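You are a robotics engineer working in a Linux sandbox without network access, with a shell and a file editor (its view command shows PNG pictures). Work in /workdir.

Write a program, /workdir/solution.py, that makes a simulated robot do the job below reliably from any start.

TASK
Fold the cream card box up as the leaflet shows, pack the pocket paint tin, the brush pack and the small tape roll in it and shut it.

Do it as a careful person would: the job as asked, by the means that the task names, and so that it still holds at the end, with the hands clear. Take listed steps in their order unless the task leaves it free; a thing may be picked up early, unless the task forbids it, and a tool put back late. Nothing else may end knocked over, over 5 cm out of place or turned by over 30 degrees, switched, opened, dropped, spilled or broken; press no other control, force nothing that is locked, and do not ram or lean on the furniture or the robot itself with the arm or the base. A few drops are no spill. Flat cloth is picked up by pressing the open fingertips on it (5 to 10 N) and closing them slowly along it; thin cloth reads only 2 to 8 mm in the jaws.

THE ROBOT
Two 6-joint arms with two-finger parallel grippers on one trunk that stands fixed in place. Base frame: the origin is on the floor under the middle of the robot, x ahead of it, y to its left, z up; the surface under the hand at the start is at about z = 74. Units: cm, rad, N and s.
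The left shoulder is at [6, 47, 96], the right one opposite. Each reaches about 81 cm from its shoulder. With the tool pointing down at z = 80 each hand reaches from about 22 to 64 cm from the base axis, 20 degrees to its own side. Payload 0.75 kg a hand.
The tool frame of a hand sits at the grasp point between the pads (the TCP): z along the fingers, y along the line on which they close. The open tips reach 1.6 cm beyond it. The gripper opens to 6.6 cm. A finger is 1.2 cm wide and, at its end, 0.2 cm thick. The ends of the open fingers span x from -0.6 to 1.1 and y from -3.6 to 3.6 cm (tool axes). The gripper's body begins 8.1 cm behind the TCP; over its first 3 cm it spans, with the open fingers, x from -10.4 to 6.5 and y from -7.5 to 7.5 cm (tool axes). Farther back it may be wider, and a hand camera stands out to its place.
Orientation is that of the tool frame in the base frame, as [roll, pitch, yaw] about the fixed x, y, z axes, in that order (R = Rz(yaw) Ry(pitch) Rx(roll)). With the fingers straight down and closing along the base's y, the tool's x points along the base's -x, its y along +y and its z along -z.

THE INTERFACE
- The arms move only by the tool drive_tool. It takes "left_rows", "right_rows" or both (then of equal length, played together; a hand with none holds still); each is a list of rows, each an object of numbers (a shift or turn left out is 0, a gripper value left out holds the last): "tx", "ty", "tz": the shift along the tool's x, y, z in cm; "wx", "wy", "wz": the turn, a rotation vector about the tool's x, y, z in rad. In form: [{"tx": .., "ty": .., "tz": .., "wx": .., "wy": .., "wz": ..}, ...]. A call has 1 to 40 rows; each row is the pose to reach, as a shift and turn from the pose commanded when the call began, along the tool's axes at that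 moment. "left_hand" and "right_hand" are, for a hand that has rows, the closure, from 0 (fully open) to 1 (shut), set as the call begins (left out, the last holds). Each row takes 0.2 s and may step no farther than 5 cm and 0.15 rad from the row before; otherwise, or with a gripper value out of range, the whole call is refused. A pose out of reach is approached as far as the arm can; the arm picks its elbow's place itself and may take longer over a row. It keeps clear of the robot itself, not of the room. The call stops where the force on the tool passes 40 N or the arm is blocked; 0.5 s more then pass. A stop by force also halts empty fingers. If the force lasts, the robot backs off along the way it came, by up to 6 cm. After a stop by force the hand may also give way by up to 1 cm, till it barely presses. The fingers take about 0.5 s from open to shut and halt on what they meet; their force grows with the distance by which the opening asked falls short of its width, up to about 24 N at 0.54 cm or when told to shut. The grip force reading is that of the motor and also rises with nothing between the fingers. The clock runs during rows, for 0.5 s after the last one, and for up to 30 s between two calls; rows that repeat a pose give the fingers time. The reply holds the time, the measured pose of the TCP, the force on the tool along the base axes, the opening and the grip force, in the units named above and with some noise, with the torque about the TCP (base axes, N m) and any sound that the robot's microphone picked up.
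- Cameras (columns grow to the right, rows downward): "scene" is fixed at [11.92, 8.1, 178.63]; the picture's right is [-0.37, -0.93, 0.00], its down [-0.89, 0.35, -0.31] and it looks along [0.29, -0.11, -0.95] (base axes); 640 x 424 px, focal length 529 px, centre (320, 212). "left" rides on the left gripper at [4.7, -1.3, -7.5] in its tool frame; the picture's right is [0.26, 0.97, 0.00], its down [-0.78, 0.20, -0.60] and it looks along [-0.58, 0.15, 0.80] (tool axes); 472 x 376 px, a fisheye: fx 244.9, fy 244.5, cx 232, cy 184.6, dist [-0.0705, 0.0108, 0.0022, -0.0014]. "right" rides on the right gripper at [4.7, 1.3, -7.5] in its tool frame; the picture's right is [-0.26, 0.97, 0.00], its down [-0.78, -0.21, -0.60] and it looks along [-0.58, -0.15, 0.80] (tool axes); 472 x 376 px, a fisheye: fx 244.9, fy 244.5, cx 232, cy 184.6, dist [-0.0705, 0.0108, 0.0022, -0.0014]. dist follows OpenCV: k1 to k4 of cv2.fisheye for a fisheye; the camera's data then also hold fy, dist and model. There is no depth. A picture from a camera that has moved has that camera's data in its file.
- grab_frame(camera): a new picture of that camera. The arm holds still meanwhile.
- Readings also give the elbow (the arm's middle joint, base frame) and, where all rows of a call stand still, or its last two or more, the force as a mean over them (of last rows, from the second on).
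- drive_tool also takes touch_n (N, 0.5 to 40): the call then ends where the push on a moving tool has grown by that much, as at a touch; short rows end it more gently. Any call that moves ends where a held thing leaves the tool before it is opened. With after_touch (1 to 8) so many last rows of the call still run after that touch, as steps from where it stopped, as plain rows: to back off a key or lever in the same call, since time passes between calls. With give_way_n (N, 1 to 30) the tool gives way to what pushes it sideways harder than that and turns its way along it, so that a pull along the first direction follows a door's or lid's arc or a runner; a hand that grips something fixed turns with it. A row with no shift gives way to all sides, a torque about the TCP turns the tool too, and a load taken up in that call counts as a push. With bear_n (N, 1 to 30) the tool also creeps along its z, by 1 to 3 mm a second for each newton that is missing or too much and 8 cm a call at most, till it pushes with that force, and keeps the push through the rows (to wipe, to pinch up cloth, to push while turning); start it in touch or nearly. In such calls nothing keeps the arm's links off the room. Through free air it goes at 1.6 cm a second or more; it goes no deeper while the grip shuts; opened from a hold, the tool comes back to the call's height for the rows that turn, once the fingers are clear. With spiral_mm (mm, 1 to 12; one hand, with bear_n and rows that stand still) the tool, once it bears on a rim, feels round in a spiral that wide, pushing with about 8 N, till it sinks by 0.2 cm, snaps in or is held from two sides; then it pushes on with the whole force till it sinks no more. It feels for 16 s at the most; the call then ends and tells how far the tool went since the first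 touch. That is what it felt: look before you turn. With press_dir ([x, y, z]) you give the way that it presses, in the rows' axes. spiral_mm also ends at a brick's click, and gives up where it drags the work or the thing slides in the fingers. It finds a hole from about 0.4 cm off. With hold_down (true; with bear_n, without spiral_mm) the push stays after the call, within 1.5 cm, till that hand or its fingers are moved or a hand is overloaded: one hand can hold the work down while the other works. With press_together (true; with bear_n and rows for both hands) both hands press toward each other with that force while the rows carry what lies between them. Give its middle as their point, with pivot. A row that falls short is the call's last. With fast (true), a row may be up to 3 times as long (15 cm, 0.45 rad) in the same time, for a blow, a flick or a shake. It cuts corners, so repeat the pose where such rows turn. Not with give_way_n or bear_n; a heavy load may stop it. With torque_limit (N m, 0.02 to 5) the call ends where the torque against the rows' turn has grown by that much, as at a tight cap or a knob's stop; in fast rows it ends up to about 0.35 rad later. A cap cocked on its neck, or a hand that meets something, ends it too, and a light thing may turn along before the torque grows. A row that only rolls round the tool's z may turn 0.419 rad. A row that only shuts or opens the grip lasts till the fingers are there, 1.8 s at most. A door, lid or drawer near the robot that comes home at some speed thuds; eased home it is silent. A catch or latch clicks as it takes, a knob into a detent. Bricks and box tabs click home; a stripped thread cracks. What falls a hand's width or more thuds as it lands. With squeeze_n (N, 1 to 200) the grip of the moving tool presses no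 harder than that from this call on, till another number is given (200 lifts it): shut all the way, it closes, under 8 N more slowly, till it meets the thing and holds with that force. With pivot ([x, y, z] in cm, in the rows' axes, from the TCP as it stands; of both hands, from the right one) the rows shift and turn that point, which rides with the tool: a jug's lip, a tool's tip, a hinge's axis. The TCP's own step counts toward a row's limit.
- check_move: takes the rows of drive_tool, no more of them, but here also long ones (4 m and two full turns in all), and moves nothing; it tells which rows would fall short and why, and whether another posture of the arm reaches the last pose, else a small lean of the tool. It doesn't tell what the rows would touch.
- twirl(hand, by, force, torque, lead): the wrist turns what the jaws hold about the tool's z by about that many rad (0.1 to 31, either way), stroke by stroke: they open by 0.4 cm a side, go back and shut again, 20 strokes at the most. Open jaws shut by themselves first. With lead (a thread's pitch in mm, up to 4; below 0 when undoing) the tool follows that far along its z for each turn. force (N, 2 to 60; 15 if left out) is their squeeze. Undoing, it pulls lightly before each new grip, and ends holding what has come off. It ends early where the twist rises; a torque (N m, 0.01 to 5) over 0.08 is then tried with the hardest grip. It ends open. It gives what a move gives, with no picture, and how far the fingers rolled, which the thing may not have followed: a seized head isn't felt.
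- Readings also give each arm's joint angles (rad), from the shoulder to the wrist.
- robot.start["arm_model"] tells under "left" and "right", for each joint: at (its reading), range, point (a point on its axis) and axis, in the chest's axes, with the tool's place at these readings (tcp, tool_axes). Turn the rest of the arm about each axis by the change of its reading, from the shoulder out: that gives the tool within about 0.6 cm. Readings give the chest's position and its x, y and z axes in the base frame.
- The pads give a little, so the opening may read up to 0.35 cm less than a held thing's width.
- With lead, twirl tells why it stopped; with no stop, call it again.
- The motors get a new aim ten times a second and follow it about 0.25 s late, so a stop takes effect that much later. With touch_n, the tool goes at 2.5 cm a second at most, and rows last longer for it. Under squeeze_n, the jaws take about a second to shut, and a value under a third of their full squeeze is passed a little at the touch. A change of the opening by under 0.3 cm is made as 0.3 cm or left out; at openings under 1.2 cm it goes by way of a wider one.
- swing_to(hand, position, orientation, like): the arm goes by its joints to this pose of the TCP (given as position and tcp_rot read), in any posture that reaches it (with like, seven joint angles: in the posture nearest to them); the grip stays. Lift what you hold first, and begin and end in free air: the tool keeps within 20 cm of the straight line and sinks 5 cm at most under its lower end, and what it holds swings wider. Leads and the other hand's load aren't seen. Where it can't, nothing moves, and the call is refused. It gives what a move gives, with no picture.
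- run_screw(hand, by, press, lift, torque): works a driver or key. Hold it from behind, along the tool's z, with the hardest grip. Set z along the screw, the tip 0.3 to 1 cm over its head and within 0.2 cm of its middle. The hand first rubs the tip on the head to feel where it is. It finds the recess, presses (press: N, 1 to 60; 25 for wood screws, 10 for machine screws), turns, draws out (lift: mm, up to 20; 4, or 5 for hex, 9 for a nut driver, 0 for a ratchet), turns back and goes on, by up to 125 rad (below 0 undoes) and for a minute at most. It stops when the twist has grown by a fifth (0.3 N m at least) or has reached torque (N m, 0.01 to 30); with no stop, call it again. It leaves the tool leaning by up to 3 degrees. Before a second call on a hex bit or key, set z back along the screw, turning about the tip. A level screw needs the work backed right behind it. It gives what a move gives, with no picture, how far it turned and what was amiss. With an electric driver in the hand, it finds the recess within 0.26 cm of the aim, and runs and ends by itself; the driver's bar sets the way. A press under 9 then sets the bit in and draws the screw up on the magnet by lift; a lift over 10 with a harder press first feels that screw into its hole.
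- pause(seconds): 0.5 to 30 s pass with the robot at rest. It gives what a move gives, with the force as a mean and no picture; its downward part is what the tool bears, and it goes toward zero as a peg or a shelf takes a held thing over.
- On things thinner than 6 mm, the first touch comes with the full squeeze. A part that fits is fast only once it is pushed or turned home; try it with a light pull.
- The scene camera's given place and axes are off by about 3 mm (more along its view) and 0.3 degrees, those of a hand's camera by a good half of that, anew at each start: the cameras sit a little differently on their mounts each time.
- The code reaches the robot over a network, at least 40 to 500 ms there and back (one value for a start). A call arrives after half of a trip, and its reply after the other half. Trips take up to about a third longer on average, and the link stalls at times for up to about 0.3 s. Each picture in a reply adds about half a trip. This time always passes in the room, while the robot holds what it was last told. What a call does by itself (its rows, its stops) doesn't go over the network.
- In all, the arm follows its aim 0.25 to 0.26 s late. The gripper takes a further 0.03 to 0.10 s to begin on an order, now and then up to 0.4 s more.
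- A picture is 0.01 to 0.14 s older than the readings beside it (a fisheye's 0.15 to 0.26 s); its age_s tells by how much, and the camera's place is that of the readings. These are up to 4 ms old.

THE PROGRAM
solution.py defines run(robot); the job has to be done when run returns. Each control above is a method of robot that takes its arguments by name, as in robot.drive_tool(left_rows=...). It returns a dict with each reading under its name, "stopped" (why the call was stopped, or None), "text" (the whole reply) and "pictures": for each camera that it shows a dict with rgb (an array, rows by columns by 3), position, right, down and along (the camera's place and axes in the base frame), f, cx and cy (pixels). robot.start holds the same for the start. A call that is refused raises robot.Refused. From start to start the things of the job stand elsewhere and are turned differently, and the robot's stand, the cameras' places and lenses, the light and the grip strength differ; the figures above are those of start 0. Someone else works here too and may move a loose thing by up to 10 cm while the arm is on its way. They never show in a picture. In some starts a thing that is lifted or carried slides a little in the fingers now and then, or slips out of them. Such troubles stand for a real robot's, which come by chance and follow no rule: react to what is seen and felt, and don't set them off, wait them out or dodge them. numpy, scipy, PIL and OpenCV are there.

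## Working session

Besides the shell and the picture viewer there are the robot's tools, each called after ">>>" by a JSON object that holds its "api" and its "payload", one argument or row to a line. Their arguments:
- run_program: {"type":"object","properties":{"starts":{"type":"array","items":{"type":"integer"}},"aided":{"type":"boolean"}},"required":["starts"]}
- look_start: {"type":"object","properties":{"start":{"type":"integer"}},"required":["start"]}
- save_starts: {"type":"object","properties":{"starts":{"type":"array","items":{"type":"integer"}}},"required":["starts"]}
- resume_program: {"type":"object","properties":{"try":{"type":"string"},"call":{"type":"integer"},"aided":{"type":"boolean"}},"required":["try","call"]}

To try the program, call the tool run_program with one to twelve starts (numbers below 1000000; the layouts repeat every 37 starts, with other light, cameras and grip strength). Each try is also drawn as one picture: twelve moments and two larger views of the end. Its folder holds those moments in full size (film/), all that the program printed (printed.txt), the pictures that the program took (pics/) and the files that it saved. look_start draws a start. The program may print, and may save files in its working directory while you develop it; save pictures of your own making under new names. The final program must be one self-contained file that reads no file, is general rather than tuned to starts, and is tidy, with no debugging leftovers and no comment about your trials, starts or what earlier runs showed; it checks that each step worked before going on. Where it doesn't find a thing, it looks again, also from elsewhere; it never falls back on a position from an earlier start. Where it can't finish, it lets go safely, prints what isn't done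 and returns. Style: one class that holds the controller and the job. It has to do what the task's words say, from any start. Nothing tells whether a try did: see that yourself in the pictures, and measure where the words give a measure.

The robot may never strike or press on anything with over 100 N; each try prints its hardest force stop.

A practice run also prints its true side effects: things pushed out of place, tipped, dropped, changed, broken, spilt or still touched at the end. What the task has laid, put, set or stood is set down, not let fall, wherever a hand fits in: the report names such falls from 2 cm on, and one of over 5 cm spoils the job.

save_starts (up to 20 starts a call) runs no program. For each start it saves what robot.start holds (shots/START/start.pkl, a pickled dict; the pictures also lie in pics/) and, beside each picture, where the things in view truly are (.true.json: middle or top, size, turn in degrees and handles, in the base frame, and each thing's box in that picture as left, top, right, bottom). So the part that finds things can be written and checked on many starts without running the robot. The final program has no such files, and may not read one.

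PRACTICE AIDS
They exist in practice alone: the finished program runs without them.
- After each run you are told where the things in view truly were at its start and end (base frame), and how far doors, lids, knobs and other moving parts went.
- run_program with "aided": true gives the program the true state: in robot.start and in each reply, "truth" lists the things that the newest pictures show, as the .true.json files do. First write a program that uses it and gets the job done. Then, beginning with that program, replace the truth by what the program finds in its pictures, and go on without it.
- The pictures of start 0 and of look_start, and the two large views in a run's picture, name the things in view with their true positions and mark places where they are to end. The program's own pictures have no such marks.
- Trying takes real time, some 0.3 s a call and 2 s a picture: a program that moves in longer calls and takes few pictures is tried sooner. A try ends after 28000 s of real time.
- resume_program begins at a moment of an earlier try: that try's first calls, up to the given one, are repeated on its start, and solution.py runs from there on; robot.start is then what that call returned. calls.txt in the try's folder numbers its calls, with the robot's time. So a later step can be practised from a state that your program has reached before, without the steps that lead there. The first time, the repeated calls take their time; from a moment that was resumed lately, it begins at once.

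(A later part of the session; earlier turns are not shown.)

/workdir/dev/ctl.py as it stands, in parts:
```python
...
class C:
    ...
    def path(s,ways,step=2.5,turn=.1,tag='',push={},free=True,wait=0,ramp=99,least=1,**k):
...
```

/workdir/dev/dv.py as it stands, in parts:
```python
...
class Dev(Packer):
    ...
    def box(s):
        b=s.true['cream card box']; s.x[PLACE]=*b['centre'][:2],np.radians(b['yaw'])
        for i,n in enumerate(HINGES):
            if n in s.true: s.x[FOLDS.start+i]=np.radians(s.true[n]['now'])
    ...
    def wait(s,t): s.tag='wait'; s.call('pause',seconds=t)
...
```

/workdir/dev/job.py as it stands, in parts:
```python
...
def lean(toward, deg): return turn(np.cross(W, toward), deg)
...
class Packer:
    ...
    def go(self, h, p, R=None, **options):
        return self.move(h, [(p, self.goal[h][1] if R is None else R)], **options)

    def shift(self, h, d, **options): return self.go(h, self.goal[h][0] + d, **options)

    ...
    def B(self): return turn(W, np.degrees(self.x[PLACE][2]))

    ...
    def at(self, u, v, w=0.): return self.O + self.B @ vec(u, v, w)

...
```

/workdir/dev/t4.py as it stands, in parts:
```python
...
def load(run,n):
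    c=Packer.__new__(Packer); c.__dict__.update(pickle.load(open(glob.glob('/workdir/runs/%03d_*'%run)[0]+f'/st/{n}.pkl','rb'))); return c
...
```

```bash
cd /workdir/dev; sed -n 258,562p job.py
```

```text
        """The least room (cm) that the poses leave: to the end of reach, joint stops, furniture, panels and the balls avoid."""
        least = 9.
        low, high = self.arm[h]['range'].T
        before = None
        for p, R, *_ in poses:
            q, spare = self.posture(h, p - R @ TIP, R)
            least = min(least, spare - 1.2, 10 * (min((q - low).min(), (high - q).min(), q[4] - .25) - .05))
            if before is not None and np.abs(q - before).max() > 2.5: return -9.
            before = q
        if least < -3: return least
        b = np.stack([self.balls(*(*pose, gap)[:3]) for pose in poses])
        least = min(least, (b[:, 10:, 2] - b[:, 10:, 3]).min() - self.table, (b[:, [4, 9], 2] - 2.3).min() - self.table + 1)
        b = b.reshape(-1, 4)
        for centre, axes, half in self.blocks + [self.panel_block(n) for n in panels]:
            d = np.abs((b[:, :3] - centre) @ axes) - half
            least = min(least, (np.linalg.norm(np.maximum(d, 0), axis=1) + np.minimum(d.max(1), 0) - b[:, 3]).min() + (.5 if half[2] < .2 else 0))
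        if avoid is not None:
            least = min(least, (np.linalg.norm(b[:, None, :3] - avoid[:, :3], axis=2) - b[:, None, 3] - avoid[:, 3]).min())
        return least

    def ranked(self, h, options, gap, keep=1, enough=1.5, **room):
        """options are (cost, poses, tag); gives the best as (cost with a penalty for lack of room, poses, tag)."""
        best = []
        for cost, poses, tag in sorted(options, key=lambda o: o[0]):
            if len(best) == keep and cost > best[-1][0]: break
            if callable(poses): poses = poses()
            m = self.margin(h, poses, gap, **room)
            best = sorted(best + [(cost + 15 * max(0, enough - m) + 60 * max(0, -m), poses, tag)], key=lambda o: o[0])[:keep]
        return best

    def toward(self, h, p): return unit((self.arm[h]['point'][1] - p) * vec(1, 1, 0))

    def attitudes(self, h, p, leans=(0, 12, 24, 34, 44)):
        """(cost, R) of the ways a shut hand may stand over a point."""
        home = self.toward(h, p)
        for deg in leans:
            for side in (0, 30, -30, 60, -60, 90, -90) if deg else (0,):
                for roll in (0, 45, -45, 90, -90, 135, -135):
                    yield deg * .6 + abs(side) * .06 + abs(roll) * .05, lean(turn(W, side) @ home, deg) @ upright(turn(W, roll - 90) @ home)

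    def standing(self, *but): return [n for n in PANELS if n not in but and self.panel_block(n)[0][2] > self.table + .6]

    def team(self, work, gap, spots, panels=None, clear=()):
        """work: {hand: options}; spots(tag): (cost, u, v) where the other hand may hold the card down. Gives both hands' parts."""
        best = None
        panels = self.standing() if panels is None else panels
        options = sorted([(*o, h) for h in work for o in self.ranked(h, work[h], gap, keep=6, panels=clear)], key=lambda o: o[0])
        for cost, poses, tag, h in options:
            if best and cost + 10 > best[0]: break
            other = HANDS[h == 'left']
            holds = [(c + extra, [(self.at(u, v, .3), R)], (u, v)) for extra, u, v in spots(tag) for c, R in self.attitudes(other, self.at(u, v))]
            c, hold, spot = self.ranked(other, holds, 0, avoid=np.vstack([self.balls(*(*pose, gap)[:3]) for pose in poses]), panels=panels)[0]
            if not best or cost + c < best[0]: best = cost + c, h, tag, other, hold[0], cost, spot
        self.note('team', best[1], round(best[5]), round(best[0] - best[5]), best[6], 'lean', np.round(self.B.T @ -best[4][1][:, 2], 2))
        return best[1:5]

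    def hold(self, h, p, R, force=20):
        p = p + W * (.5 * abs(R[2, 0]) + .2 * abs(R[2, 1]))
        self.travel(h, p + 2 * W, R, grip=0, squeeze_n=200)
        self.go(h, p + W * .8, step=.6)
        self.go(h, p, step=.3, push=-3 * W)
        self.shift(h, 0, push=-force * W, rows=3)

    def look(self, h): pass

    def settle(self, h, d, **options):
        """A slow move through free air that ends at rest."""
        if self.shift(h, d, step=.4, ease=2, **options): self.trim(h)

    def let_go(self, h):
        self.shift(h, 1. * W, step=.3)

    def note(self, *a): pass

    # ---- box model
    @property
    def O(self): return vec(*self.x[PLACE][:2], self.table)

    @property
    def B(self): return turn(W, np.degrees(self.x[PLACE][2]))

    @property
    def angle(self): return dict(zip(HINGES, np.degrees(self.x[FOLDS])))

    def at(self, u, v, w=0.): return self.O + self.B @ vec(u, v, w)

    def doubt(self, where, spread):
        """Forget how part of the estimate hangs together with the rest."""
        index = np.arange(len(self.x))[where]
        self.P[index, :] = 0; self.P[:, index] = 0; self.P[index, index] = np.square(spread)

    def placed(self, name, angles=None):
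        """Rotation and shift that carry a panel from the flat blank to its place in the box frame."""
        parent, hinge, out, _ = PANELS[name]
        if parent is None: return np.eye(3), np.zeros(3)
        angles = angles or self.angle
        R, t = self.placed(parent, angles); own = turn(np.cross(out, W), angles[name]); pivot = vec(*hinge, .15)
        return R @ own, t + R @ (pivot - own @ pivot)

    def panel_block(self, name):
        R, t = self.placed(name); outline = np.array(PANELS[name][3]); lo, hi = outline.min(0), outline.max(0)
        return self.at(*(R @ vec(*(lo + hi) / 2, .15) + t)), self.B @ R, vec(*(hi - lo) / 2, .15)

    def frames(self, angles=None):
        """Every panel's rotation and shift from the flat blank to the base frame."""
        angles, O, B = angles or self.angle, self.O, self.B
        own = [self.placed(n, angles) for n in PANELS]
        return np.array([B @ R for R, _ in own]), np.array([O + B @ t for _, t in own])

    # ---- seeing
    @staticmethod
    def given(picture):
        u, _, v = np.linalg.svd(np.column_stack([picture['right'], picture['down'], picture['along']]))
        return np.array(picture['position'], float), u @ v

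    def view(self, name, picture=None):
        picture = picture or self.call('grab_frame', camera=name)['pictures'][name]
        rgb = np.float32(picture['rgb']) + 4
        view = dict(picture, name=name, pose=self.given(picture), shade=cv2.GaussianBlur(np.log(rgb.mean(2)), (0, 0), .7),
                    warmth=cv2.GaussianBlur(np.log(rgb[..., 0] / rgb[..., 2]), (0, 0), 1.))
        view['black'] = np.percentile(view['shade'], 96) - 1.2
        view['robot'] = np.vstack([self.hand_balls(h)[:10] * [1, 1, 1, 1.15] if h == name else np.vstack([self.hand_balls(h), self.arm_balls(h)]) for h in HANDS])
        if name in HANDS:
            R = view['pose'][1] @ self.mount[name][1].T
            view['q'] = self.ik(name, view['pose'][0] - R @ self.mount[name][0], R)
        return view

    def eye(self, view):
        """Where the camera truly stood, by the present estimate."""
        name, (p, R) = view['name'], view['pose']
        if name in HANDS:
            (p0, R0, _), (p1, R1, _) = self.fk(name, view['q']), self.fk(name, view['q'] + self.x[JOINTS[name]] + self.x[SLACK])
            p, R = p1 + R1 @ R0.T @ (p - p0), R1 @ R0.T @ R
        seat = self.x[SEAT[name]]
        return p + R @ seat[:3], R @ exp_rot(seat[3:])

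    @staticmethod
    def project(view, eye, points):
        d = (points - eye[0]) @ eye[1]
        if view.get('model') == 'fisheye':
            r = np.hypot(d[..., 0], d[..., 1]) + 1e-9; a = np.minimum(np.arctan2(r, d[..., 2]), 1.5)
            scale = a * np.polyval([*view['dist'][::-1], 1], a * a) / r
        else:
            scale = 1 / np.maximum(d[..., 2], 1e-3)
        return d[..., :2] * scale[..., None] * [view['f'], view.get('fy', view['f'])] + [view['cx'], view['cy']]

    @staticmethod
    def sample(image, pixels): return map_coordinates(image, [pixels[..., 1], pixels[..., 0]], order=1, mode='nearest')

    @staticmethod
    def first_hit(frames, origin, points):
        """How far along the rays to points (1 is at the point) the card is first met."""
        nearest = np.full(len(points), np.inf)
        for R, t, (normals, limits) in zip(*frames, HULLS):
            o = R.T @ (origin - t); d = (points - origin) @ R
            s = (.15 - o[2]) / (d[:, 2] + 1e-9)
            hit = (s > 0) & ((o[:2] + d[:, :2] * s[:, None]) @ normals.T < limits).all(1)
            nearest[hit] = np.minimum(nearest, s)[hit]
        return nearest

    def outline(self, view, angles=None, only=None):
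        """The card's edges that the view should show: panel, point in the blank, pixel, normal in the picture, and whether it stands clear of other card."""
        eye, frames = self.eye(view), self.frames(angles)
        panel, point, tangent, normal, cut = EDGES if only is None else (e[only[EDGES[0]]] for e in EDGES)
        R = frames[0][panel]; X = np.einsum('nij,nj->ni', R, point) + frames[1][panel]
        ray = X - eye[0]; depth = np.linalg.norm(ray, axis=1)
        across = np.cross(ray, np.einsum('nij,nj->ni', R, tangent)); across /= np.linalg.norm(across, axis=1)[:, None]
        facing = np.einsum('nij,nj,ni->n', R, normal, across); across *= np.where(facing < 0, -1, 1)[:, None]
        face = .15 * np.sign((R[:, :, 2] * across).sum(1))
        X, point = X + R[:, :, 2] * face[:, None], point + np.outer(face, W)
        pixel = self.project(view, eye, X); along = self.project(view, eye, X + .05 * np.einsum('nij,nj->ni', R, tangent)) - pixel
        n = along[:, ::-1] * [1, -1] / (np.linalg.norm(along, axis=1)[:, None] + 1e-9)
        n *= np.sign(((self.project(view, eye, X + .05 * across) - pixel) * n).sum(1))[:, None]
        beside = self.first_hit(frames, eye[0], X + across * (.25 + depth[:, None] * .008))
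        clear = np.isinf(beside) & np.isinf(self.first_hit(frames, eye[0], X + across * .06))
        seen = (self.first_hit(frames, eye[0], X - across * .2) > 1 - 1 / depth) & (clear | cut & (beside > 1 + .8 / depth))
        height, width = view['shade'].shape
        seen &= (np.abs(pixel - [width / 2, height / 2]) < [width / 2 - 6, height / 2 - 6]).all(1) & (ray @ eye[1][:, 2] > .55 * depth)
        seen &= np.linalg.norm(along, axis=1) > .02 * view['f'] / depth
        centre = view['robot'][:, :3] - eye[0]; s = np.clip(ray @ centre.T / depth[:, None], 0, depth[:, None])
        seen &= (s * s - 2 * s * (ray @ centre.T) / depth[:, None] + (centre**2).sum(1) > view['robot'][:, 3]**2).all(1)
        seen &= np.minimum(self.sample(view['shade'], pixel - 4 * n), self.sample(view['shade'], pixel + 4 * n)) > view['black']
        return panel[seen], point[seen], pixel[seen], n[seen], clear[seen]

    def contrast(self, view, pixel, n, clear, reach):
        """The strength of a card's edge at half-pixel steps along the normals."""
        at = pixel[:, None] + np.arange(-reach - 3, reach + 3.1, .5)[None, :, None] * n[:, None]
        shade, warmth = self.sample(view['shade'], at), self.sample(view['warmth'], at)
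        step, tint = shade[:, 4:-8] - shade[:, 8:-4], warmth[:, 4:-8] - warmth[:, 8:-4]
        lighter, warmer = shade[:, :-12] - shade[:, 12:], warmth[:, :-12] - warmth[:, 12:]
        against_table = np.hypot(step, 2 * tint) * ((warmer > .08) | (warmer > -.03) & (lighter > .2)) * (lighter < 1.05)
        return np.where(clear[:, None], against_table, np.abs(step) * (np.abs(lighter) < .8))

    def slopes(self, view, panel, point, n):
        """Where points of the card lie along the normals n in the picture, and how that changes with the estimate."""
        eye, (Rs, ts), name = self.eye(view), self.frames(), view['name']
        X = np.einsum('nij,nj->ni', Rs[panel], point) + ts[panel]
        at = (self.project(view, eye, X) * n).sum(1)
        g = np.column_stack([(self.project(view, eye, X + d * 1e-3) * n).sum(1) - at for d in np.eye(3)]) * 1e3
        def spin(centre): return np.cross(X - centre, g)
        J = np.zeros((len(X), len(self.x)))
        J[:, SEAT[name]] = -np.hstack([g @ eye[1], spin(eye[0]) @ eye[1]])
        if name in HANDS:
            tcp, _, arm = self.fk(name, view['q'] + self.x[JOINTS[name]])
            J[:, JOINTS[name]] = J[:, SLACK] = -np.hstack([g, spin(tcp)]) @ arm
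        J[:, PLACE] = np.column_stack([g[:, :2], spin(self.O)[:, 2]])
        for i, (_, hinge, out, _) in enumerate(list(PANELS.values())[1:]):
            J[:, FOLDS.start + i] = spin(Rs[i + 1] @ vec(*hinge, .15) + ts[i + 1]) @ (Rs[i + 1] @ np.cross(out, W)) * CARRIES[panel, i]
        return at, J, np.linalg.norm(g, axis=1)

    def correct(self, prior, J, error, weight):
        """One step of the estimate toward what was measured; gives the covariance after it."""
        H = J.T @ (J * weight[:, None])
        after = np.linalg.solve(np.eye(len(prior)) + self.P @ H, self.P)
        self.x = prior + after @ (J.T @ (weight * error) + H @ (self.x - prior))
        return (after + after.T) / 2

    def align(self, view, prior, reaches):
        """Draw the model's edges onto the picture's; gives the covariance, how many points agree and how many should be seen."""
        after, agree, pixel = self.P, 0, ()
        for reach in reaches:
            panel, point, pixel, n, clear = self.outline(view)
            if len(pixel) < 8: return self.P, 0, len(pixel)
            strength = self.contrast(view, pixel, n, clear, reach)
            best = np.clip((strength * (1 - .5 * np.linspace(-1, 1, strength.shape[1])**2)).argmax(1), 1, strength.shape[1] - 2)
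            a, b, c = (strength[np.arange(len(best)), best + k] for k in (-1, 0, 1))
            found = (b > np.where(clear, .12, .07)) & (b >= a) & (b >= c)
            target = (pixel * n).sum(1) - reach + (best + np.clip((a - c) / (2 * a - 4 * b + 2 * c - 1e-6), -.5, .5)) / 2
            for _ in range(2):
                at, J, scale = self.slopes(view, panel, point, n)
                noise = np.hypot(.7, .06 * scale) * np.where(clear, 1, 2.5)
                after = self.correct(prior, J, target - at, found / noise**2 / (1 + ((target - at) / (.3 * reach))**2)**2)
            agree = (found & (np.abs(target - at) < 1.2) & clear).sum()
        return after, agree, clear.sum()

    def observe(self, view, tries=1):
        """Update the estimate from a picture; false, and no change, if the picture does not bear the model out."""
        self.doubt(SLACK, vec(1.5, 2, 2.5, 4, 5, 4) * 1e-3)
        prior, results = self.x.copy(), []
        panel, point, _, n, _ = self.outline(view)
        if len(panel) < 8: return False
        J = self.slopes(view, panel, point, n)[1]
        spread = np.sqrt(np.percentile(((J @ self.P) * J).sum(1), 80))
        reaches = [r for r in (26, 18, 12, 8, 5) if r < 3.5 * spread + 2] + [3, 3]
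        sizes, modes = np.linalg.eigh(self.P @ J.T @ J @ self.P)
        kicks = [self.P @ J.T @ J @ m for m in modes.T[::-1][:3]]
        kicks = [k * 1.2 * spread / np.sqrt(np.mean((J @ k)**2) + 1e-12) * s for k in kicks for s in (1, -1)]
        for kick in ([0] + kicks)[:tries]:
            self.x = prior + kick
            after, agree, expected = self.align(view, prior, reaches)
            results.append((agree - .3 * expected, agree, expected, self.x, after))
            if agree > .8 * expected and agree > 40: break
        _, agree, expected, x, after = max(results, key=lambda r: r[0])
        good = agree > max(.55 * expected, 20)
        self.note('see', view['name'], agree, expected, len(results), 'spread %.1f' % spread, '' if good else 'REJECTED')
        self.x, self.P = (x, after) if good else (prior, self.P)
        self.x[SLACK] = 0
        return good

    def plan(self, view, image, height, grid):
        """The picture as a map of the level plane at a height over the table."""
        pixels = np.float32(self.project(view, self.eye(view), np.dstack([*grid, np.full_like(grid[0], self.table + height)])))
        return cv2.remap(image, pixels, None, cv2.INTER_LINEAR, borderMode=cv2.BORDER_REPLICATE)

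    def search(self, view, yaws):
        """Find the box anywhere on the table by its outline."""
        cell, half = .4, 90
        grid = np.meshgrid(np.arange(-20, 110, cell), np.arange(-70, 90, cell))
        shade, warmth = (self.plan(view, view[k], .2, grid) for k in ('shade', 'warmth'))
        floor = np.percentile(shade[100:280, 110:220], 90) - 1.
        gx, gy = (cv2.Sobel(np.maximum(shade, floor) + 2 * warmth, cv2.CV_32F, *d) / 8 for d in ((1, 0), (0, 1)))
        size = np.hypot(gx, gy) + .06; gx, gy = (cv2.GaussianBlur(g / size, (0, 0), 1.) for g in (gx, gy))
        eye, best = self.eye(view)[0], (-np.inf,)
        for yaw in yaws:
            self.x[PLACE][2] = np.radians(yaw); shape = np.zeros((2 * half + 1,) * 2, np.uint8)
            for R, t, panel in zip(*self.frames(), PANELS.values()):
                X = np.column_stack([panel[3], np.full(len(panel[3]), .15)]) @ R.T + t
                X = eye + (X - eye) * ((self.table + .2 - eye[2]) / (X[:, 2:] - eye[2]))
                cv2.fillPoly(shape, [np.int32(((X - self.O)[:, :2] / cell + half) * 16)], 255, cv2.LINE_AA, 4)
            score = sum(cv2.filter2D(g, -1, cv2.Sobel(np.float32(shape), cv2.CV_32F, *d)) for g, d in ((gx, (1, 0)), (gy, (0, 1))))
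            i = np.unravel_index(score.argmax(), score.shape)
            if score[i] > best[0]: best = score[i], grid[0][i], grid[1][i], np.radians(yaw)
        self.x[PLACE] = best[1:]; self.doubt(PLACE, (.6, .6, .03))
        return self.observe(view, 7)

    def finger_corner(self, view, pixel):
        x, y = np.round(pixel).astype(int) - 16
        patch = cv2.resize(np.float32(view['rgb'][y:y + 32, x:x + 32]).mean(2), None, fx=4, fy=4, interpolation=cv2.INTER_CUBIC)
        dark, light = np.percentile(patch[-12:], 15), np.percentile(patch[:12], 10)
        labels = cv2.connectedComponents(np.uint8(patch < dark + min(light - dark, 90) / 2))[1]
        rows, columns = np.nonzero(labels == np.bincount(labels[-1], minlength=2)[1:].argmax() + 1)
        if light < dark + 30 or not len(rows) or rows.min() < 4: return vec(np.nan, np.nan)
        return (vec(columns[rows <= rows.min() + 1].mean(), rows.min()) + .5) / 4 - .5 + [x, y]

    def seat_camera(self, h, views):
        """Tell how the camera sits on the hand from where it shows the open fingers' corners."""
        p, R = self.mount[h]
        def pixels(seat): return self.project(views[0], (p + R @ seat[:3], R @ exp_rot(seat[3:])), CORNERS)
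        seen = np.array([np.ravel([self.finger_corner(v, c) for c in pixels(np.zeros(6))]) for v in views])
        if (np.isfinite(seen).sum(0) < 2).any(): return
        seat, J = self.x[SEAT[h]], np.zeros((4, len(self.x)))
        J[:, SEAT[h]] = np.column_stack([(pixels(seat + d) - pixels(seat)).ravel() * 1e4 for d in np.eye(6) * 1e-4])
        self.P = self.correct(self.x.copy(), J, np.nanmedian(seen, 0) - pixels(seat).ravel(), np.full(4, 1.5))

    def calibrate(self, h):
```

```bash
cd /workdir; ls runs/038_start13 runs/038_start13/film; cat runs/038_start13/log.txt | cut -c1-170 | tail -45; ls start0 start0/pics
```

```text
runs/038_start13:
calls.txt
film
film.png
log.txt
p399s.png
p408r.png
p411r.png
p412s.png
pics
printed.txt
solution.py
st
v399s.pkl
v408r.pkl
v411r.pkl
v412s.pkl

runs/038_start13/film:
00_973s.png
01_973s.png
02_1026s.png
03_1026s.png
04_1083s.png
05_1083s.png
06_1132s.png
07_1132s.png
08_1158s.png
09_1158s.png
10_1159s.png
11_1159s.png
    best right 0
#376  r 0.2,-7.1,7.1 e0.2,-0.2,0.3 F-6,-4,3 g0.0 | 
#377  r 0.3,-6.9,5.6 e0.3,0.0,0.4 F-2,-3,4 g0.0 | 
#378  r 0.2,-7.0,5.0 e0.2,-0.1,0.2 F-1,0,18 g0.0 | fr=90.1 rim=90.5 B=38.4,-9.5,0.0/1/0
    best left 40
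#379  l -8.1,20.2,5.9 e0.0,0.2,0.1 F1,-1,4 g3.0 | fr=90.2 rim=91.0 B=38.4,-9.5,0.1/1/0
#380  l -8.2,20.2,2.0 e-0.1,0.1,0.2 F1,-2,3 g3.0 | rim=91.3 F=89.5
#381  l -8.2,20.0,1.9 e-0.1,-0.0,0.1 F-4,7,3 g0.2 | rim=91.6 nw=92.0 B=38.4,-9.5,0.0/1/0
#382  l -8.1,12.0,11.5 e-0.0,0.0,0.1 F-8,18,-0 g0.2 | fr=90.4 bk=56.8 rim=92.6 F=89.6 in=87.9 lid=7.8 nw=93.3 B=38.4,-9.5,0.2/0/1
#383 wait | fr=90.5 bk=57.3 lid=7.5 nw=93.1 B=38.5,-9.5,0.2/0/1
#384  l -7.9,16.9,8.3 e0.2,-0.0,0.1 F8,-13,-4 g0.2 | fr=89.5 bk=31.7 nb=91.0 rim=93.0 in=87.5 lid=3.3 nw=91.2 B=38.5,-9.5,0.1/0/0
#385  l -8.0,17.0,8.3 e0.1,0.1,0.2 F6,-10,-1 g3.0 | bk=21.8 lid=-0.7 nw=91.0
#386  l -8.0,16.8,14.1 e0.1,-0.1,-0.0 F-1,-1,-5 g3.0 | B=38.5,-9.5,0.0/0/0
    best left 0
#387  l -0.3,30.3,3.1 e-0.3,0.3,0.1 F-6,3,4 g0.0 | fr=89.6
#388  l -0.0,26.2,3.9 e-0.0,0.2,-0.1 F-4,4,4 g0.0 | 
#389  l -0.0,23.1,9.2 e-0.1,0.4,0.1 F-0,1,-5 g0.0 | fr=89.7 bk=36.4 lid=2.3 B=38.5,-9.5,0.1/0/0
#390  l 0.1,18.8,12.9 e0.1,0.4,0.1 F0,0,-6 g0.0 | bk=50.3 lid=6.0
#391  l 0.1,13.9,15.4 e0.1,0.4,-0.3 F-7,6,1 g0.0 | fr=90.1 bk=63.4 in=87.4 lid=8.7
#392  l 0.1,10.1,16.9 e0.2,0.5,-0.3 F-6,7,0 g0.0 | fr=90.3 bk=77.4 in=87.2 B=38.5,-9.5,0.1/0/1
#393  l 0.3,7.6,13.0 e0.3,0.3,0.0 F-6,8,2 g0.0 | fr=89.7 bk=88.2 rim=93.1 lid=8.6 B=38.5,-9.5,0.1/0/0
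#394  l 0.2,7.3,9.8 e0.2,0.5,-0.0 F2,2,3 g0.0 | fr=90.2 bk=90.6 lid=10.8
#395  l 0.4,6.8,8.5 e0.5,0.7,0.0 F-6,11,5 g0.0 | fr=90.0 bk=90.9 nb=97.6 lid=21.0
#396 wait | nb=99.4 lid=22.7
#397  l 0.3,6.2,8.1 e0.5,0.6,0.1 F-2,9,6 g0.0 | nb=99.5 lid=33.7 B=38.5,-9.6,0.0/0/0
#398  l 0.3,5.5,7.4 e0.4,0.4,-0.0 F-4,8,5 g0.0 | lid=48.3
#399  pic scene | lid=48.7
#400  r 0.3,-7.0,6.2 e0.3,-0.1,0.4 F2,-0,-4 g0.0 | fr=89.4 bk=90.8 rim=91.9 in=87.3 fb=101.0 B=38.3,-9.8,0.0/0/0
#401  r 0.3,-10.9,7.2 e0.2,-0.0,0.4 F8,4,-5 g0.0 | lid=47.1 B=38.3,-10.0,0.0/0/0
#402  l -0.1,5.0,6.9 e0.1,0.2,0.0 F0,3,8 g0.0 | lid=57.1
#403  l -0.2,4.8,6.0 e0.0,0.3,-0.3 F-4,6,7 g0.0 | bk=90.6 lid=76.7
#404  l -0.3,4.7,5.3 e-0.1,0.3,-0.4 F-6,8,8 g0.0 | bk=90.5 F=89.9 fb=102.4 lid=91.7 B=38.2,-10.0,0.0/0/0
#405  l -0.3,4.6,5.2 e-0.1,0.2,0.0 F-4,7,11 g0.0 | bk=90.6 F=90.0 fb=102.5 lid=92.0 flap=97.6 B=38.2,-10.1,0.0/0/0
#406  l -0.3,4.5,5.2 e-0.1,0.1,-0.0 F6,-4,19 g0.0 | F=90.1 flap=97.7 B=38.2,-10.2,0.0/0/0
#407 wait | bk=90.5 fb=102.3 lid=92.2
#408  pic right | 
#409  l -0.1,4.7,8.4 e0.1,0.3,0.2 F1,-2,-4 g0.0 | bk=72.0 fb=90.0 lid=57.6 flap=95.5 fw=91.8 B=38.2,-11.9,0.0/0/0
#410 wait | bk=66.6 lid=58.2 B=38.2,-12.6,0.1/0/0
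#411  pic right | bk=66.5 nf=89.6 nb=88.2 B=38.2,-12.6,0.0/0/0
#412  pic scene | bk=65.8 lid=58.5 B=38.2,-12.6,0.1/0/0
start0:
pics

start0/pics:
000_left.json
000_left.png
000_right.json
000_right.png
000_scene.json
000_scene.png
```

View /workdir/runs/038_start13/film.png

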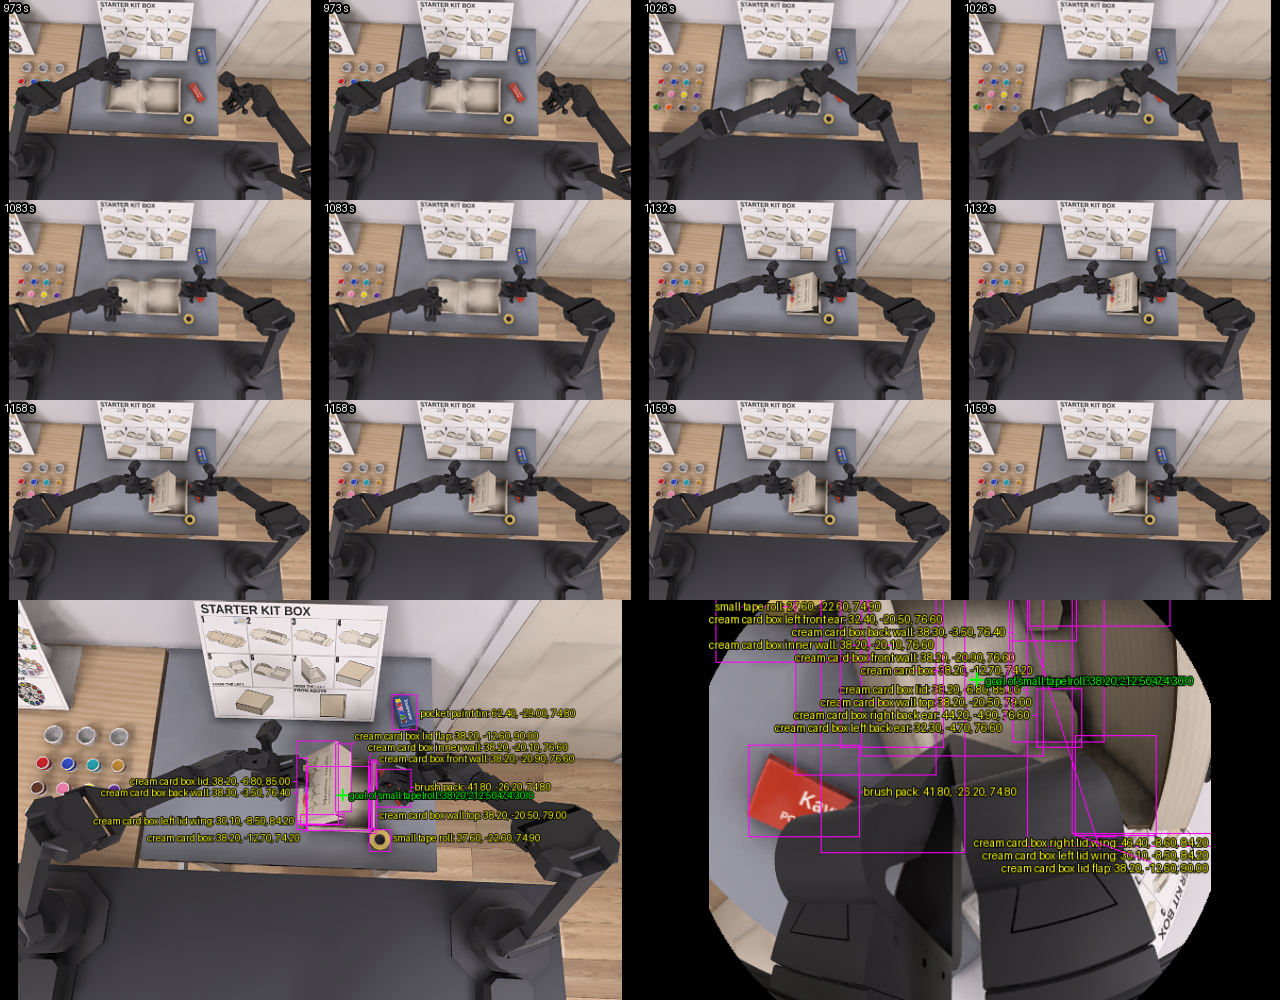

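```bash
cd /workdir; cat runs/038_start13/printed.txt | head -30; python3 - <<E
import json
d=json.load(open('shots/13/pics/000_scene.true.json'))
for t in (d if isinstance(d,list) else d.get('things',d)): print(t)
E
```

```text
{'name': 'cream card box', 'centre': [39.9, 2.0, 74.1], 'size': [17.3, 16.3, 0.3], 'yaw': 0.0, 'tilt': 0, 'foot_top_z': [74.0, 74.3], 'box': [243, 167, 316, 237]}
{'name': 'pocket paint tin', 'centre': [62.4, -29.0, 74.8], 'size': [9.0, 4.6, 1.7], 'yaw': -166.0, 'tilt': 0, 'foot_top_z': [74.0, 75.7], 'box': [396, 100, 422, 137]}
{'name': 'cream card box inside', 'top': [39.9, 2.2, 74.3], 'size': [14.6, 12.6], 'yaw': 0.0}
{'name': 'brush pack', 'centre': [41.8, -26.2, 74.8], 'size': [10.5, 3.4, 1.6], 'yaw': 32.0, 'tilt': 0, 'foot_top_z': [74.0, 75.6], 'box': [380, 174, 416, 219]}
{'name': 'small tape roll', 'centre': [28.0, -22.1, 74.9], 'size': [5.1, 5.1, 1.8], 'yaw': 157.0, 'tilt': 0, 'foot_top_z': [74.0, 75.8], 'box': [369, 241, 392, 264]}
{'name': 'cream card box left side', 'centre': [28.8, 2.1, 74.1], 'moves': 'turns', 'axis': [0.0, 1.0, 0.0], 'pivot': [31.2, 2.1, 74.1], 'now': 0.0, 'shut_open': [90.0, 0.0], 'box': [243, 234, 311, 257]}
{'name': 'cream card box front wall', 'centre': [39.9, -8.6, 74.1], 'moves': 'turns', 'axis': [-1.0, 0.0, 0.0], 'pivot': [39.9, -6.1, 74.1], 'now': -0.0, 'shut_open': [90.0, 0.0], 'box': [312, 167, 336, 238]}
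{'name': 'cream card box back wall', 'centre': [39.9, 12.7, 74.1], 'moves': 'turns', 'axis': [1.0, 0.0, 0.0], 'pivot': [39.9, 10.2, 74.1], 'now': -0.0, 'shut_open': [90.0, 0.0], 'box': [222, 192, 247, 234]}
{'name': 'cream card box left front ear', 'centre': [28.8, -8.7, 74.1], 'handles': [[29.7, -10.9, 74.1]], 'moves': 'turns', 'axis': [-1.0, 0.0, 0.0], 'pivot': [28.7, -5.7, 74.1], 'now': -0.0, 'shut_open': [90.0, 0.0], 'box': [310, 238, 336, 257]}
{'name': 'cream card box left back ear', 'centre': [28.8, 12.7, 74.1], 'handles': [[29.8, 14.7, 74.1]], 'moves': 'turns', 'axis': [1.0, 0.0, 0.0], 'pivot': [28.7, 9.9, 74.1], 'now': 0.0, 'shut_open': [90.0, 0.0], 'box': [219, 234, 244, 254]}
{'name': 'cream card box wall top', 'centre': [39.9, -11.4, 74.1], 'moves': 'turns', 'axis': [-1.0, 0.0, 0.0], 'pivot': [39.9, -11.0, 74.1], 'now': -0.0, 'shut_open': [90.0, 0.0], 'box': [333, 169, 338, 237]}
{'name': 'cream card box right side', 'centre': [51.0, 2.0, 74.1], 'moves': 'turns', 'axis': [0.0, -1.0, 0.0], 'pivot': [48.5, 2.0, 74.1], 'now': 0.0, 'shut_open': [90.0, 0.0], 'box': [288, 148, 315, 167]}
{'name': 'cream card box inner wall', 'centre': [39.9, -14.1, 74.1], 'handles': [[39.8, -15.7, 74.1]], 'moves': 'turns', 'axis': [-1.0, 0.0, 0.0], 'pivot': [39.9, -11.7, 74.1], 'now': 0.0, 'shut_open': [90.0, 0.0], 'box': [336, 169, 359, 237]}
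{'name': 'cream card box right front ear', 'centre': [51.0, -8.7, 74.1], 'handles': [[50.5, -11.0, 74.1]], 'moves': 'turns', 'axis': [-1.0, 0.0, 0.0], 'pivot': [51.1, -5.8, 74.1], 'now': -0.0, 'shut_open': [90.0, 0.0], 'box': [314, 149, 339, 167]}
{'name': 'cream card box right back ear', 'centre': [51.0, 12.6, 74.1], 'handles': [[50.6, 14.7, 74.1]], 'moves': 'turns', 'axis': [1.0, 0.0, 0.0], 'pivot': [51.1, 9.8, 74.1], 'now': 0.0, 'shut_open': [90.0, 0.0]}
{'name': 'cream card box lid', 'centre': [40.0, 22.8, 74.1], 'moves': 'turns', 'axis': [1.0, 0.0, 0.0], 'pivot': [39.9, 15.1, 74.1], 'now': 0.0, 'shut_open': [90.0, 0.0], 'box': [158, 163, 225, 231]}
```

```bash
cd /workdir; ls dev; ls dev/*.png; ls runs | tr '\n' ' '
```

```text
__pycache__
a.png
cam.py
ctl.py
dv.py
fake.py
ident.py
ident2.py
ident3.py
job.py
job_v1.py
kin.py
lg
lib.py
m0.png
m1.png
m2.png
mont.py
show.py
t1.py
t10.py
t11.py
t12.py
t13.py
t14.py
t15.py
t2.py
t3.py
t4.py
t5.py
t6.py
t7.py
t8.py
t9.py
tab.py
vz.py
dev/a.png
dev/m0.png
dev/m1.png
dev/m2.png
002_start1 003_start10 004_start13 005_start13 006_start13 007_start13 008_start13 009_start13 010_start13 011_start13 012_start13 013_start13 014_start13 015_start13 016_start13 017_start13 018_start13 019_start11 019_start13 020_start13 021_start13 022_start13 023_start13 024_start13 025_start13 026_start13 027_start13 028_start13 029_start13 030_start13 031_start13 032_start13 033_start13 034_start13 035_start13 036_start13 037_start13 038_start13 
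```

```bash
cd /workdir; python3 - <<E
import cv2,glob
im=cv2.imread('runs/038_start13/film/11_1159s.png'); print(im.shape)
im=cv2.imread('shots/13/pics/000_scene.png')
c=im[0:130,190:410]
cv2.imwrite('dev/a.png',cv2.resize(c,None,fx=5,fy=5,interpolation=cv2.INTER_CUBIC))
E
ls runs/002_start1 runs/003_start10 runs/003_start10/pics | head -60
```

```text
(400, 640, 3)
runs/002_start1:
pics

runs/003_start10:
calls.txt
film
film.png
pics
printed.txt
solution.py

runs/003_start10/pics:
000_left.json
000_left.png
000_right.json
000_right.png
000_scene.json
000_scene.png
004_scene.json
004_scene.png
006_left.json
006_left.png
008_left.json
008_left.png
011_left.json
011_left.png
013_left.json
013_left.png
016_left.json
016_left.png
018_left.json
018_left.png
021_left.json
021_left.png
022_scene.json
022_scene.png
```

View /workdir/dev/a.png

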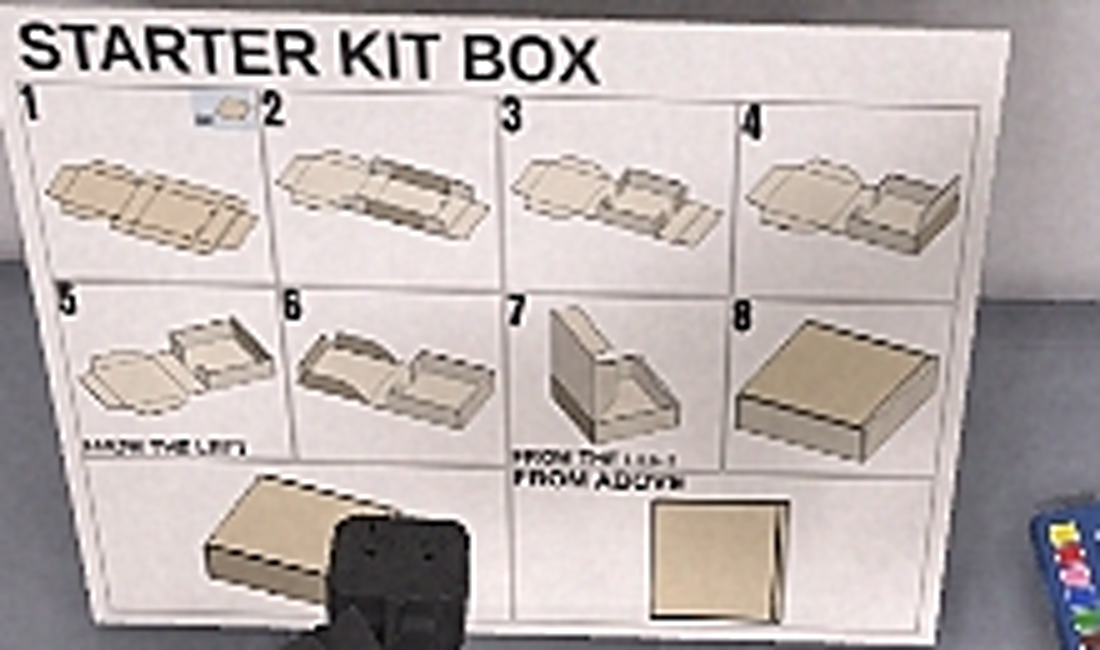

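```bash
cd /workdir; python3 - <<E
import pickle,sys
sys.path.insert(0,'dev')
d=pickle.load(open('runs/038_start13/st/407.pkl','rb'))
for k in ('flap','near wing','far wing','lid','back','near','cream card box inside'): print(d['true'][k])
E
cat > solution.py <<E
import sys,time; sys.path.insert(0,'/workdir/dev')
from dv import *
def run(robot):
    c=Dev(robot,(38,407)); c.box(); c.digits=1
    h='right'
    R=c.goal[h][1]
    c.go(h,c.at(0,-10,8)); c.go(h,c.at(0,-5.8,7),lean(c.B[:,1],20)@R)
    c.go(h,c.at(0,-5.8,5.3),step=.3,push=-6*W); c.shift(h,0,push=-22*W,rows=6)
    c.shift('left',0,push=-5*W-8*c.B[:,1],rows=4)
    for i in range(4): c.wait(30)
    c.shift('left',2*W,step=.4); c.wait(3)
    c.shift('left',8*W+8*c.B[:,1])
    for i in range(5): c.shift(h,.7*W,step=.2)
    c.shift(h,8*W-3*c.B[:,1],step=1); c.wait(5)
E
```

```text
{'name': 'cream card box lid flap', 'centre': [38.2, -17.0, 76.4], 'handles': [[38.2, -16.7, 75.1]], 'moves': 'turns', 'axis': [1.0, 0.01, 0.0], 'pivot': [38.2, -17.3, 78.3], 'now': 97.7, 'shut_open': [90.0, 0.0]}
{'name': 'cream card box left lid wing', 'centre': [30.0, -10.0, 76.8], 'handles': [[30.0, -11.1, 75.3]], 'moves': 'turns', 'axis': [0.01, -1.0, -0.05], 'pivot': [29.9, -9.8, 78.7], 'now': 91.0, 'shut_open': [90.0, 0.0]}
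{'name': 'cream card box right lid wing', 'centre': [46.3, -9.9, 76.8], 'handles': [[46.3, -10.9, 75.3]], 'moves': 'turns', 'axis': [-0.01, 1.0, 0.05], 'pivot': [46.3, -9.7, 78.7], 'now': 91.9, 'shut_open': [90.0, 0.0]}
{'name': 'cream card box lid', 'centre': [38.1, -9.7, 78.7], 'moves': 'turns', 'axis': [1.0, 0.01, 0.0], 'pivot': [38.1, -2.0, 79.0], 'now': 92.2, 'shut_open': [90.0, 0.0]}
{'name': 'cream card box back wall', 'centre': [38.1, -2.0, 76.6], 'moves': 'turns', 'axis': [1.0, 0.01, 0.0], 'pivot': [38.1, -2.0, 74.1], 'now': 90.5, 'shut_open': [90.0, 0.0]}
{'name': 'cream card box left side', 'centre': [29.5, -10.2, 76.6], 'moves': 'turns', 'axis': [-0.01, 1.0, 0.0], 'pivot': [29.5, -10.2, 74.1], 'now': 89.6, 'shut_open': [90.0, 0.0]}Traceback (most recent call last):
  File "<stdin>", line 4, in <module>
KeyError: 'cream card box inside'
```

>>> {"api": "resume_program", "payload": {
  "try": "038_start13",
  "call": 407,
  "aided": true
}}

```text
start 13: the program ran to its end; ended at 1311 s after 19 calls; force stops 0; side effects: none; picture: runs/039_start13/film.png
truly, at the start (base frame, cm): cream card box middle [39.9, 2.0, 74.1], turned 0.0 degrees; pocket paint tin middle [62.4, -29.0, 74.8], turned -166.0 degrees; cream card box inside top [39.9, 2.2, 74.3], turned 0.0 degrees; brush pack middle [41.8, -26.2, 74.8], turned 32.0 degrees; small tape roll middle [28.0, -22.1, 74.9], turned 157.0 degrees; cream card box left side middle [28.8, 2.1, 74.1], turned to 0.0 degrees (shut 90.0, open 0.0); cream card box front wall middle [39.9, -8.6, 74.1], turned to -0.0 degrees (shut 90.0, open 0.0); cream card box back wall middle [39.9, 12.7, 74.1], turned to -0.0 degrees (shut 90.0, open 0.0); cream card box left front ear middle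 [28.8, -8.7, 74.1], turned to -0.0 degrees (shut 90.0, open 0.0); cream card box left back ear middle [28.8, 12.7, 74.1], turned to 0.0 degrees (shut 90.0, open 0.0); cream card box wall top middle [39.9, -11.4, 74.1], turned to -0.0 degrees (shut 90.0, open 0.0); cream card box right side middle [51.0, 2.0, 74.1], turned to 0.0 degrees (shut 90.0, open 0.0); cream card box inner wall middle [39.9, -14.1, 74.1], turned to 0.0 degrees (shut 90.0, open 0.0); cream card box right front ear middle [51.0, -8.7, 74.1], turned to -0.0 degrees (shut 90.0, open 0.0); cream card box right back ear middle [51.0, 12.6, 74.1], turned to 0.0 degrees (shut 90.0, open 0.0); cream card box lid middle [40.0, 22.8, 74.1], turned to 0.0 degrees (shut 90.0, open 0.0)
truly, at the end (base frame, cm): cream card box middle [38.3, -10.2, 74.1], turned 1.0 degrees; pocket paint tin middle [62.4, -29.0, 74.8], turned -166.0 degrees; cream card box inside top [38.3, -10.0, 74.3], turned 1.0 degrees; brush pack middle [41.8, -26.2, 74.8], turned 32.0 degrees; small tape roll middle [28.0, -22.1, 74.9], turned 157.0 degrees; cream card box lid middle [38.1, -1.0, 85.3], turned to 55.4 degrees (shut 90.0, open 0.0); cream card box lid flap middle [38.2, -5.0, 91.8], turned to 97.8 degrees (shut 90.0, open 0.0); cream card box right lid wing middle [46.3, -2.8, 85.1], turned to 90.5 degrees (shut 90.0, open 0.0); cream card box left lid wing middle [30.0, -3.1, 85.1], turned to 90.3 degrees (shut 90.0, open 0.0); cream card box wall top middle [38.4, -18.0, 79.0], turned to 91.8 degrees (shut 90.0, open 0.0); cream card box back wall middle [38.1, -0.4, 76.1], turned to 50.6 degrees (shut 90.0, open 0.0); cream card box front wall middle [38.4, -18.4, 76.6], turned to 89.4 degrees (shut 90.0, open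 0.0); cream card box inner wall middle [38.4, -17.6, 76.6], turned to 87.4 degrees (shut 90.0, open 0.0); cream card box right back ear middle [44.0, -2.3, 76.6], turned to 90.1 degrees (shut 90.0, open 0.0); cream card box left back ear middle [32.2, -2.4, 76.6], turned to 88.8 degrees (shut 90.0, open 0.0); cream card box right side middle [46.9, -10.0, 76.6], turned to 90.2 degrees (shut 90.0, open 0.0)
truly, parts that move: cream card box left side turns from 90 (shut) to 0 (open) degrees: 0 at the start, 0 to 89.7 on the way, 89.7 at the end; cream card box front wall turns from 90 (shut) to 0 (open) degrees: -0 at the start, -0 to 90.5 on the way, 89.4 at the end; cream card box back wall turns from 90 (shut) to 0 (open) degrees: -0 at the start, -0 to 90.9 on the way, 50.6 at the end; cream card box left front ear turns from 90 (shut) to 0 (open) degrees: -0 at the start, -0 to -0 on the way, -0 at the end; cream card box left back ear turns from 90 (shut) to 0 (open) degrees: 0 at the start, 0 to 99.5 on the way, 88.8 at the end; cream card box wall top turns from 90 (shut) to 0 (open) degrees: -0 at the start, -0 to 93.1 on the way, 91.8 at the end; cream card box right side turns from 90 (shut) to 0 (open) degrees: 0 at the start, 0 to 90.2 on the way, 90.2 at the end; cream card box inner wall turns from 90 (shut) to 0 (open) degrees: 0 at the start, 0 to 88.8 on the way, 87.4 at the end
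```

```bash
cd /workdir/dev; ./lg 40 200
```

```text
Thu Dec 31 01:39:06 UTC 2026
/workdir/runs/039_start13
#408  r 0.3,-10.1,8.4 e0.3,-0.1,0.4 F7,2,-5 g0.0 | bk=90.4 nb=92.0
#409  r -0.0,-5.9,7.2 e-0.0,-0.1,0.2 F-8,-6,0 g0.0 | bk=90.3 nb=91.9 fb=102.2 lid=92.3 B=38.1,-10.2,0.0/0/0
#410  r -0.4,-6.1,4.9 e-0.4,-0.3,-0.4 F1,0,3 g0.0 | nb=91.8 fb=102.1 lid=92.4
#411  r -0.6,-6.3,4.5 e-0.6,-0.5,-0.8 F-5,-1,15 g0.0 | bk=90.2 nb=91.7 fb=102.0 lid=92.5 flap=97.8
#412  l -0.0,5.1,5.2 e-0.1,0.0,0.0 F-0,5,6 g0.0 | bk=90.7 nb=92.3 fb=102.6 lid=92.0 flap=98.9
#413 wait | nb=92.8 F=90.2 fb=102.5 lid=92.3 nw=90.8 flap=103.6 fw=91.4
#414 wait | nb=93.1 nw=90.5 fw=90.9 B=38.1,-10.3,0.0/0/0
#415 wait | nb=93.2 rim=91.8 fb=102.4 nw=90.4 fw=90.7 B=38.1,-10.3,0.0/1/0
#416 wait | nw=90.3 fw=90.5
#417  l 0.1,5.3,7.2 e-0.0,0.3,-0.0 F4,-6,-5 g0.0 | N=89.7 bk=90.6 nb=93.1 fb=102.3 lid=92.4
#418 wait | 
#419  l 0.1,13.2,15.3 e0.0,0.1,0.1 F6,-8,-4 g0.0 | in=87.4
#420  r 0.1,-5.8,6.3 e0.1,-0.0,0.3 F-1,-1,-4 g0.0 | bk=87.7 fb=94.9 lid=88.0 flap=97.9 B=38.3,-10.2,0.0/1/0
#421  r 0.1,-5.8,7.2 e0.1,0.0,0.5 F-1,0,-6 g0.0 | bk=87.3 fb=94.0 lid=85.0 flap=97.8 B=38.3,-10.2,0.1/1/0
#422  r 0.0,-5.8,7.9 e0.0,-0.0,0.5 F-2,-1,-7 g0.0 | bk=87.0 fb=93.8 lid=82.8
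#423  r 0.2,-5.8,8.6 e0.2,-0.0,0.5 F-0,1,-5 g0.0 | bk=86.7 fb=93.3 lid=80.4
#424  r 0.1,-5.8,9.2 e0.1,0.0,0.4 F-2,-0,-6 g0.0 | bk=86.3 fb=92.6 lid=78.6
#425  r -0.0,-8.8,17.0 e-0.0,-0.0,0.2 F-2,0,-5 g0.0 | bk=50.6 nb=88.8 fb=90.1 lid=55.4 B=38.3,-10.2,0.0/1/0
#426 wait | 
```

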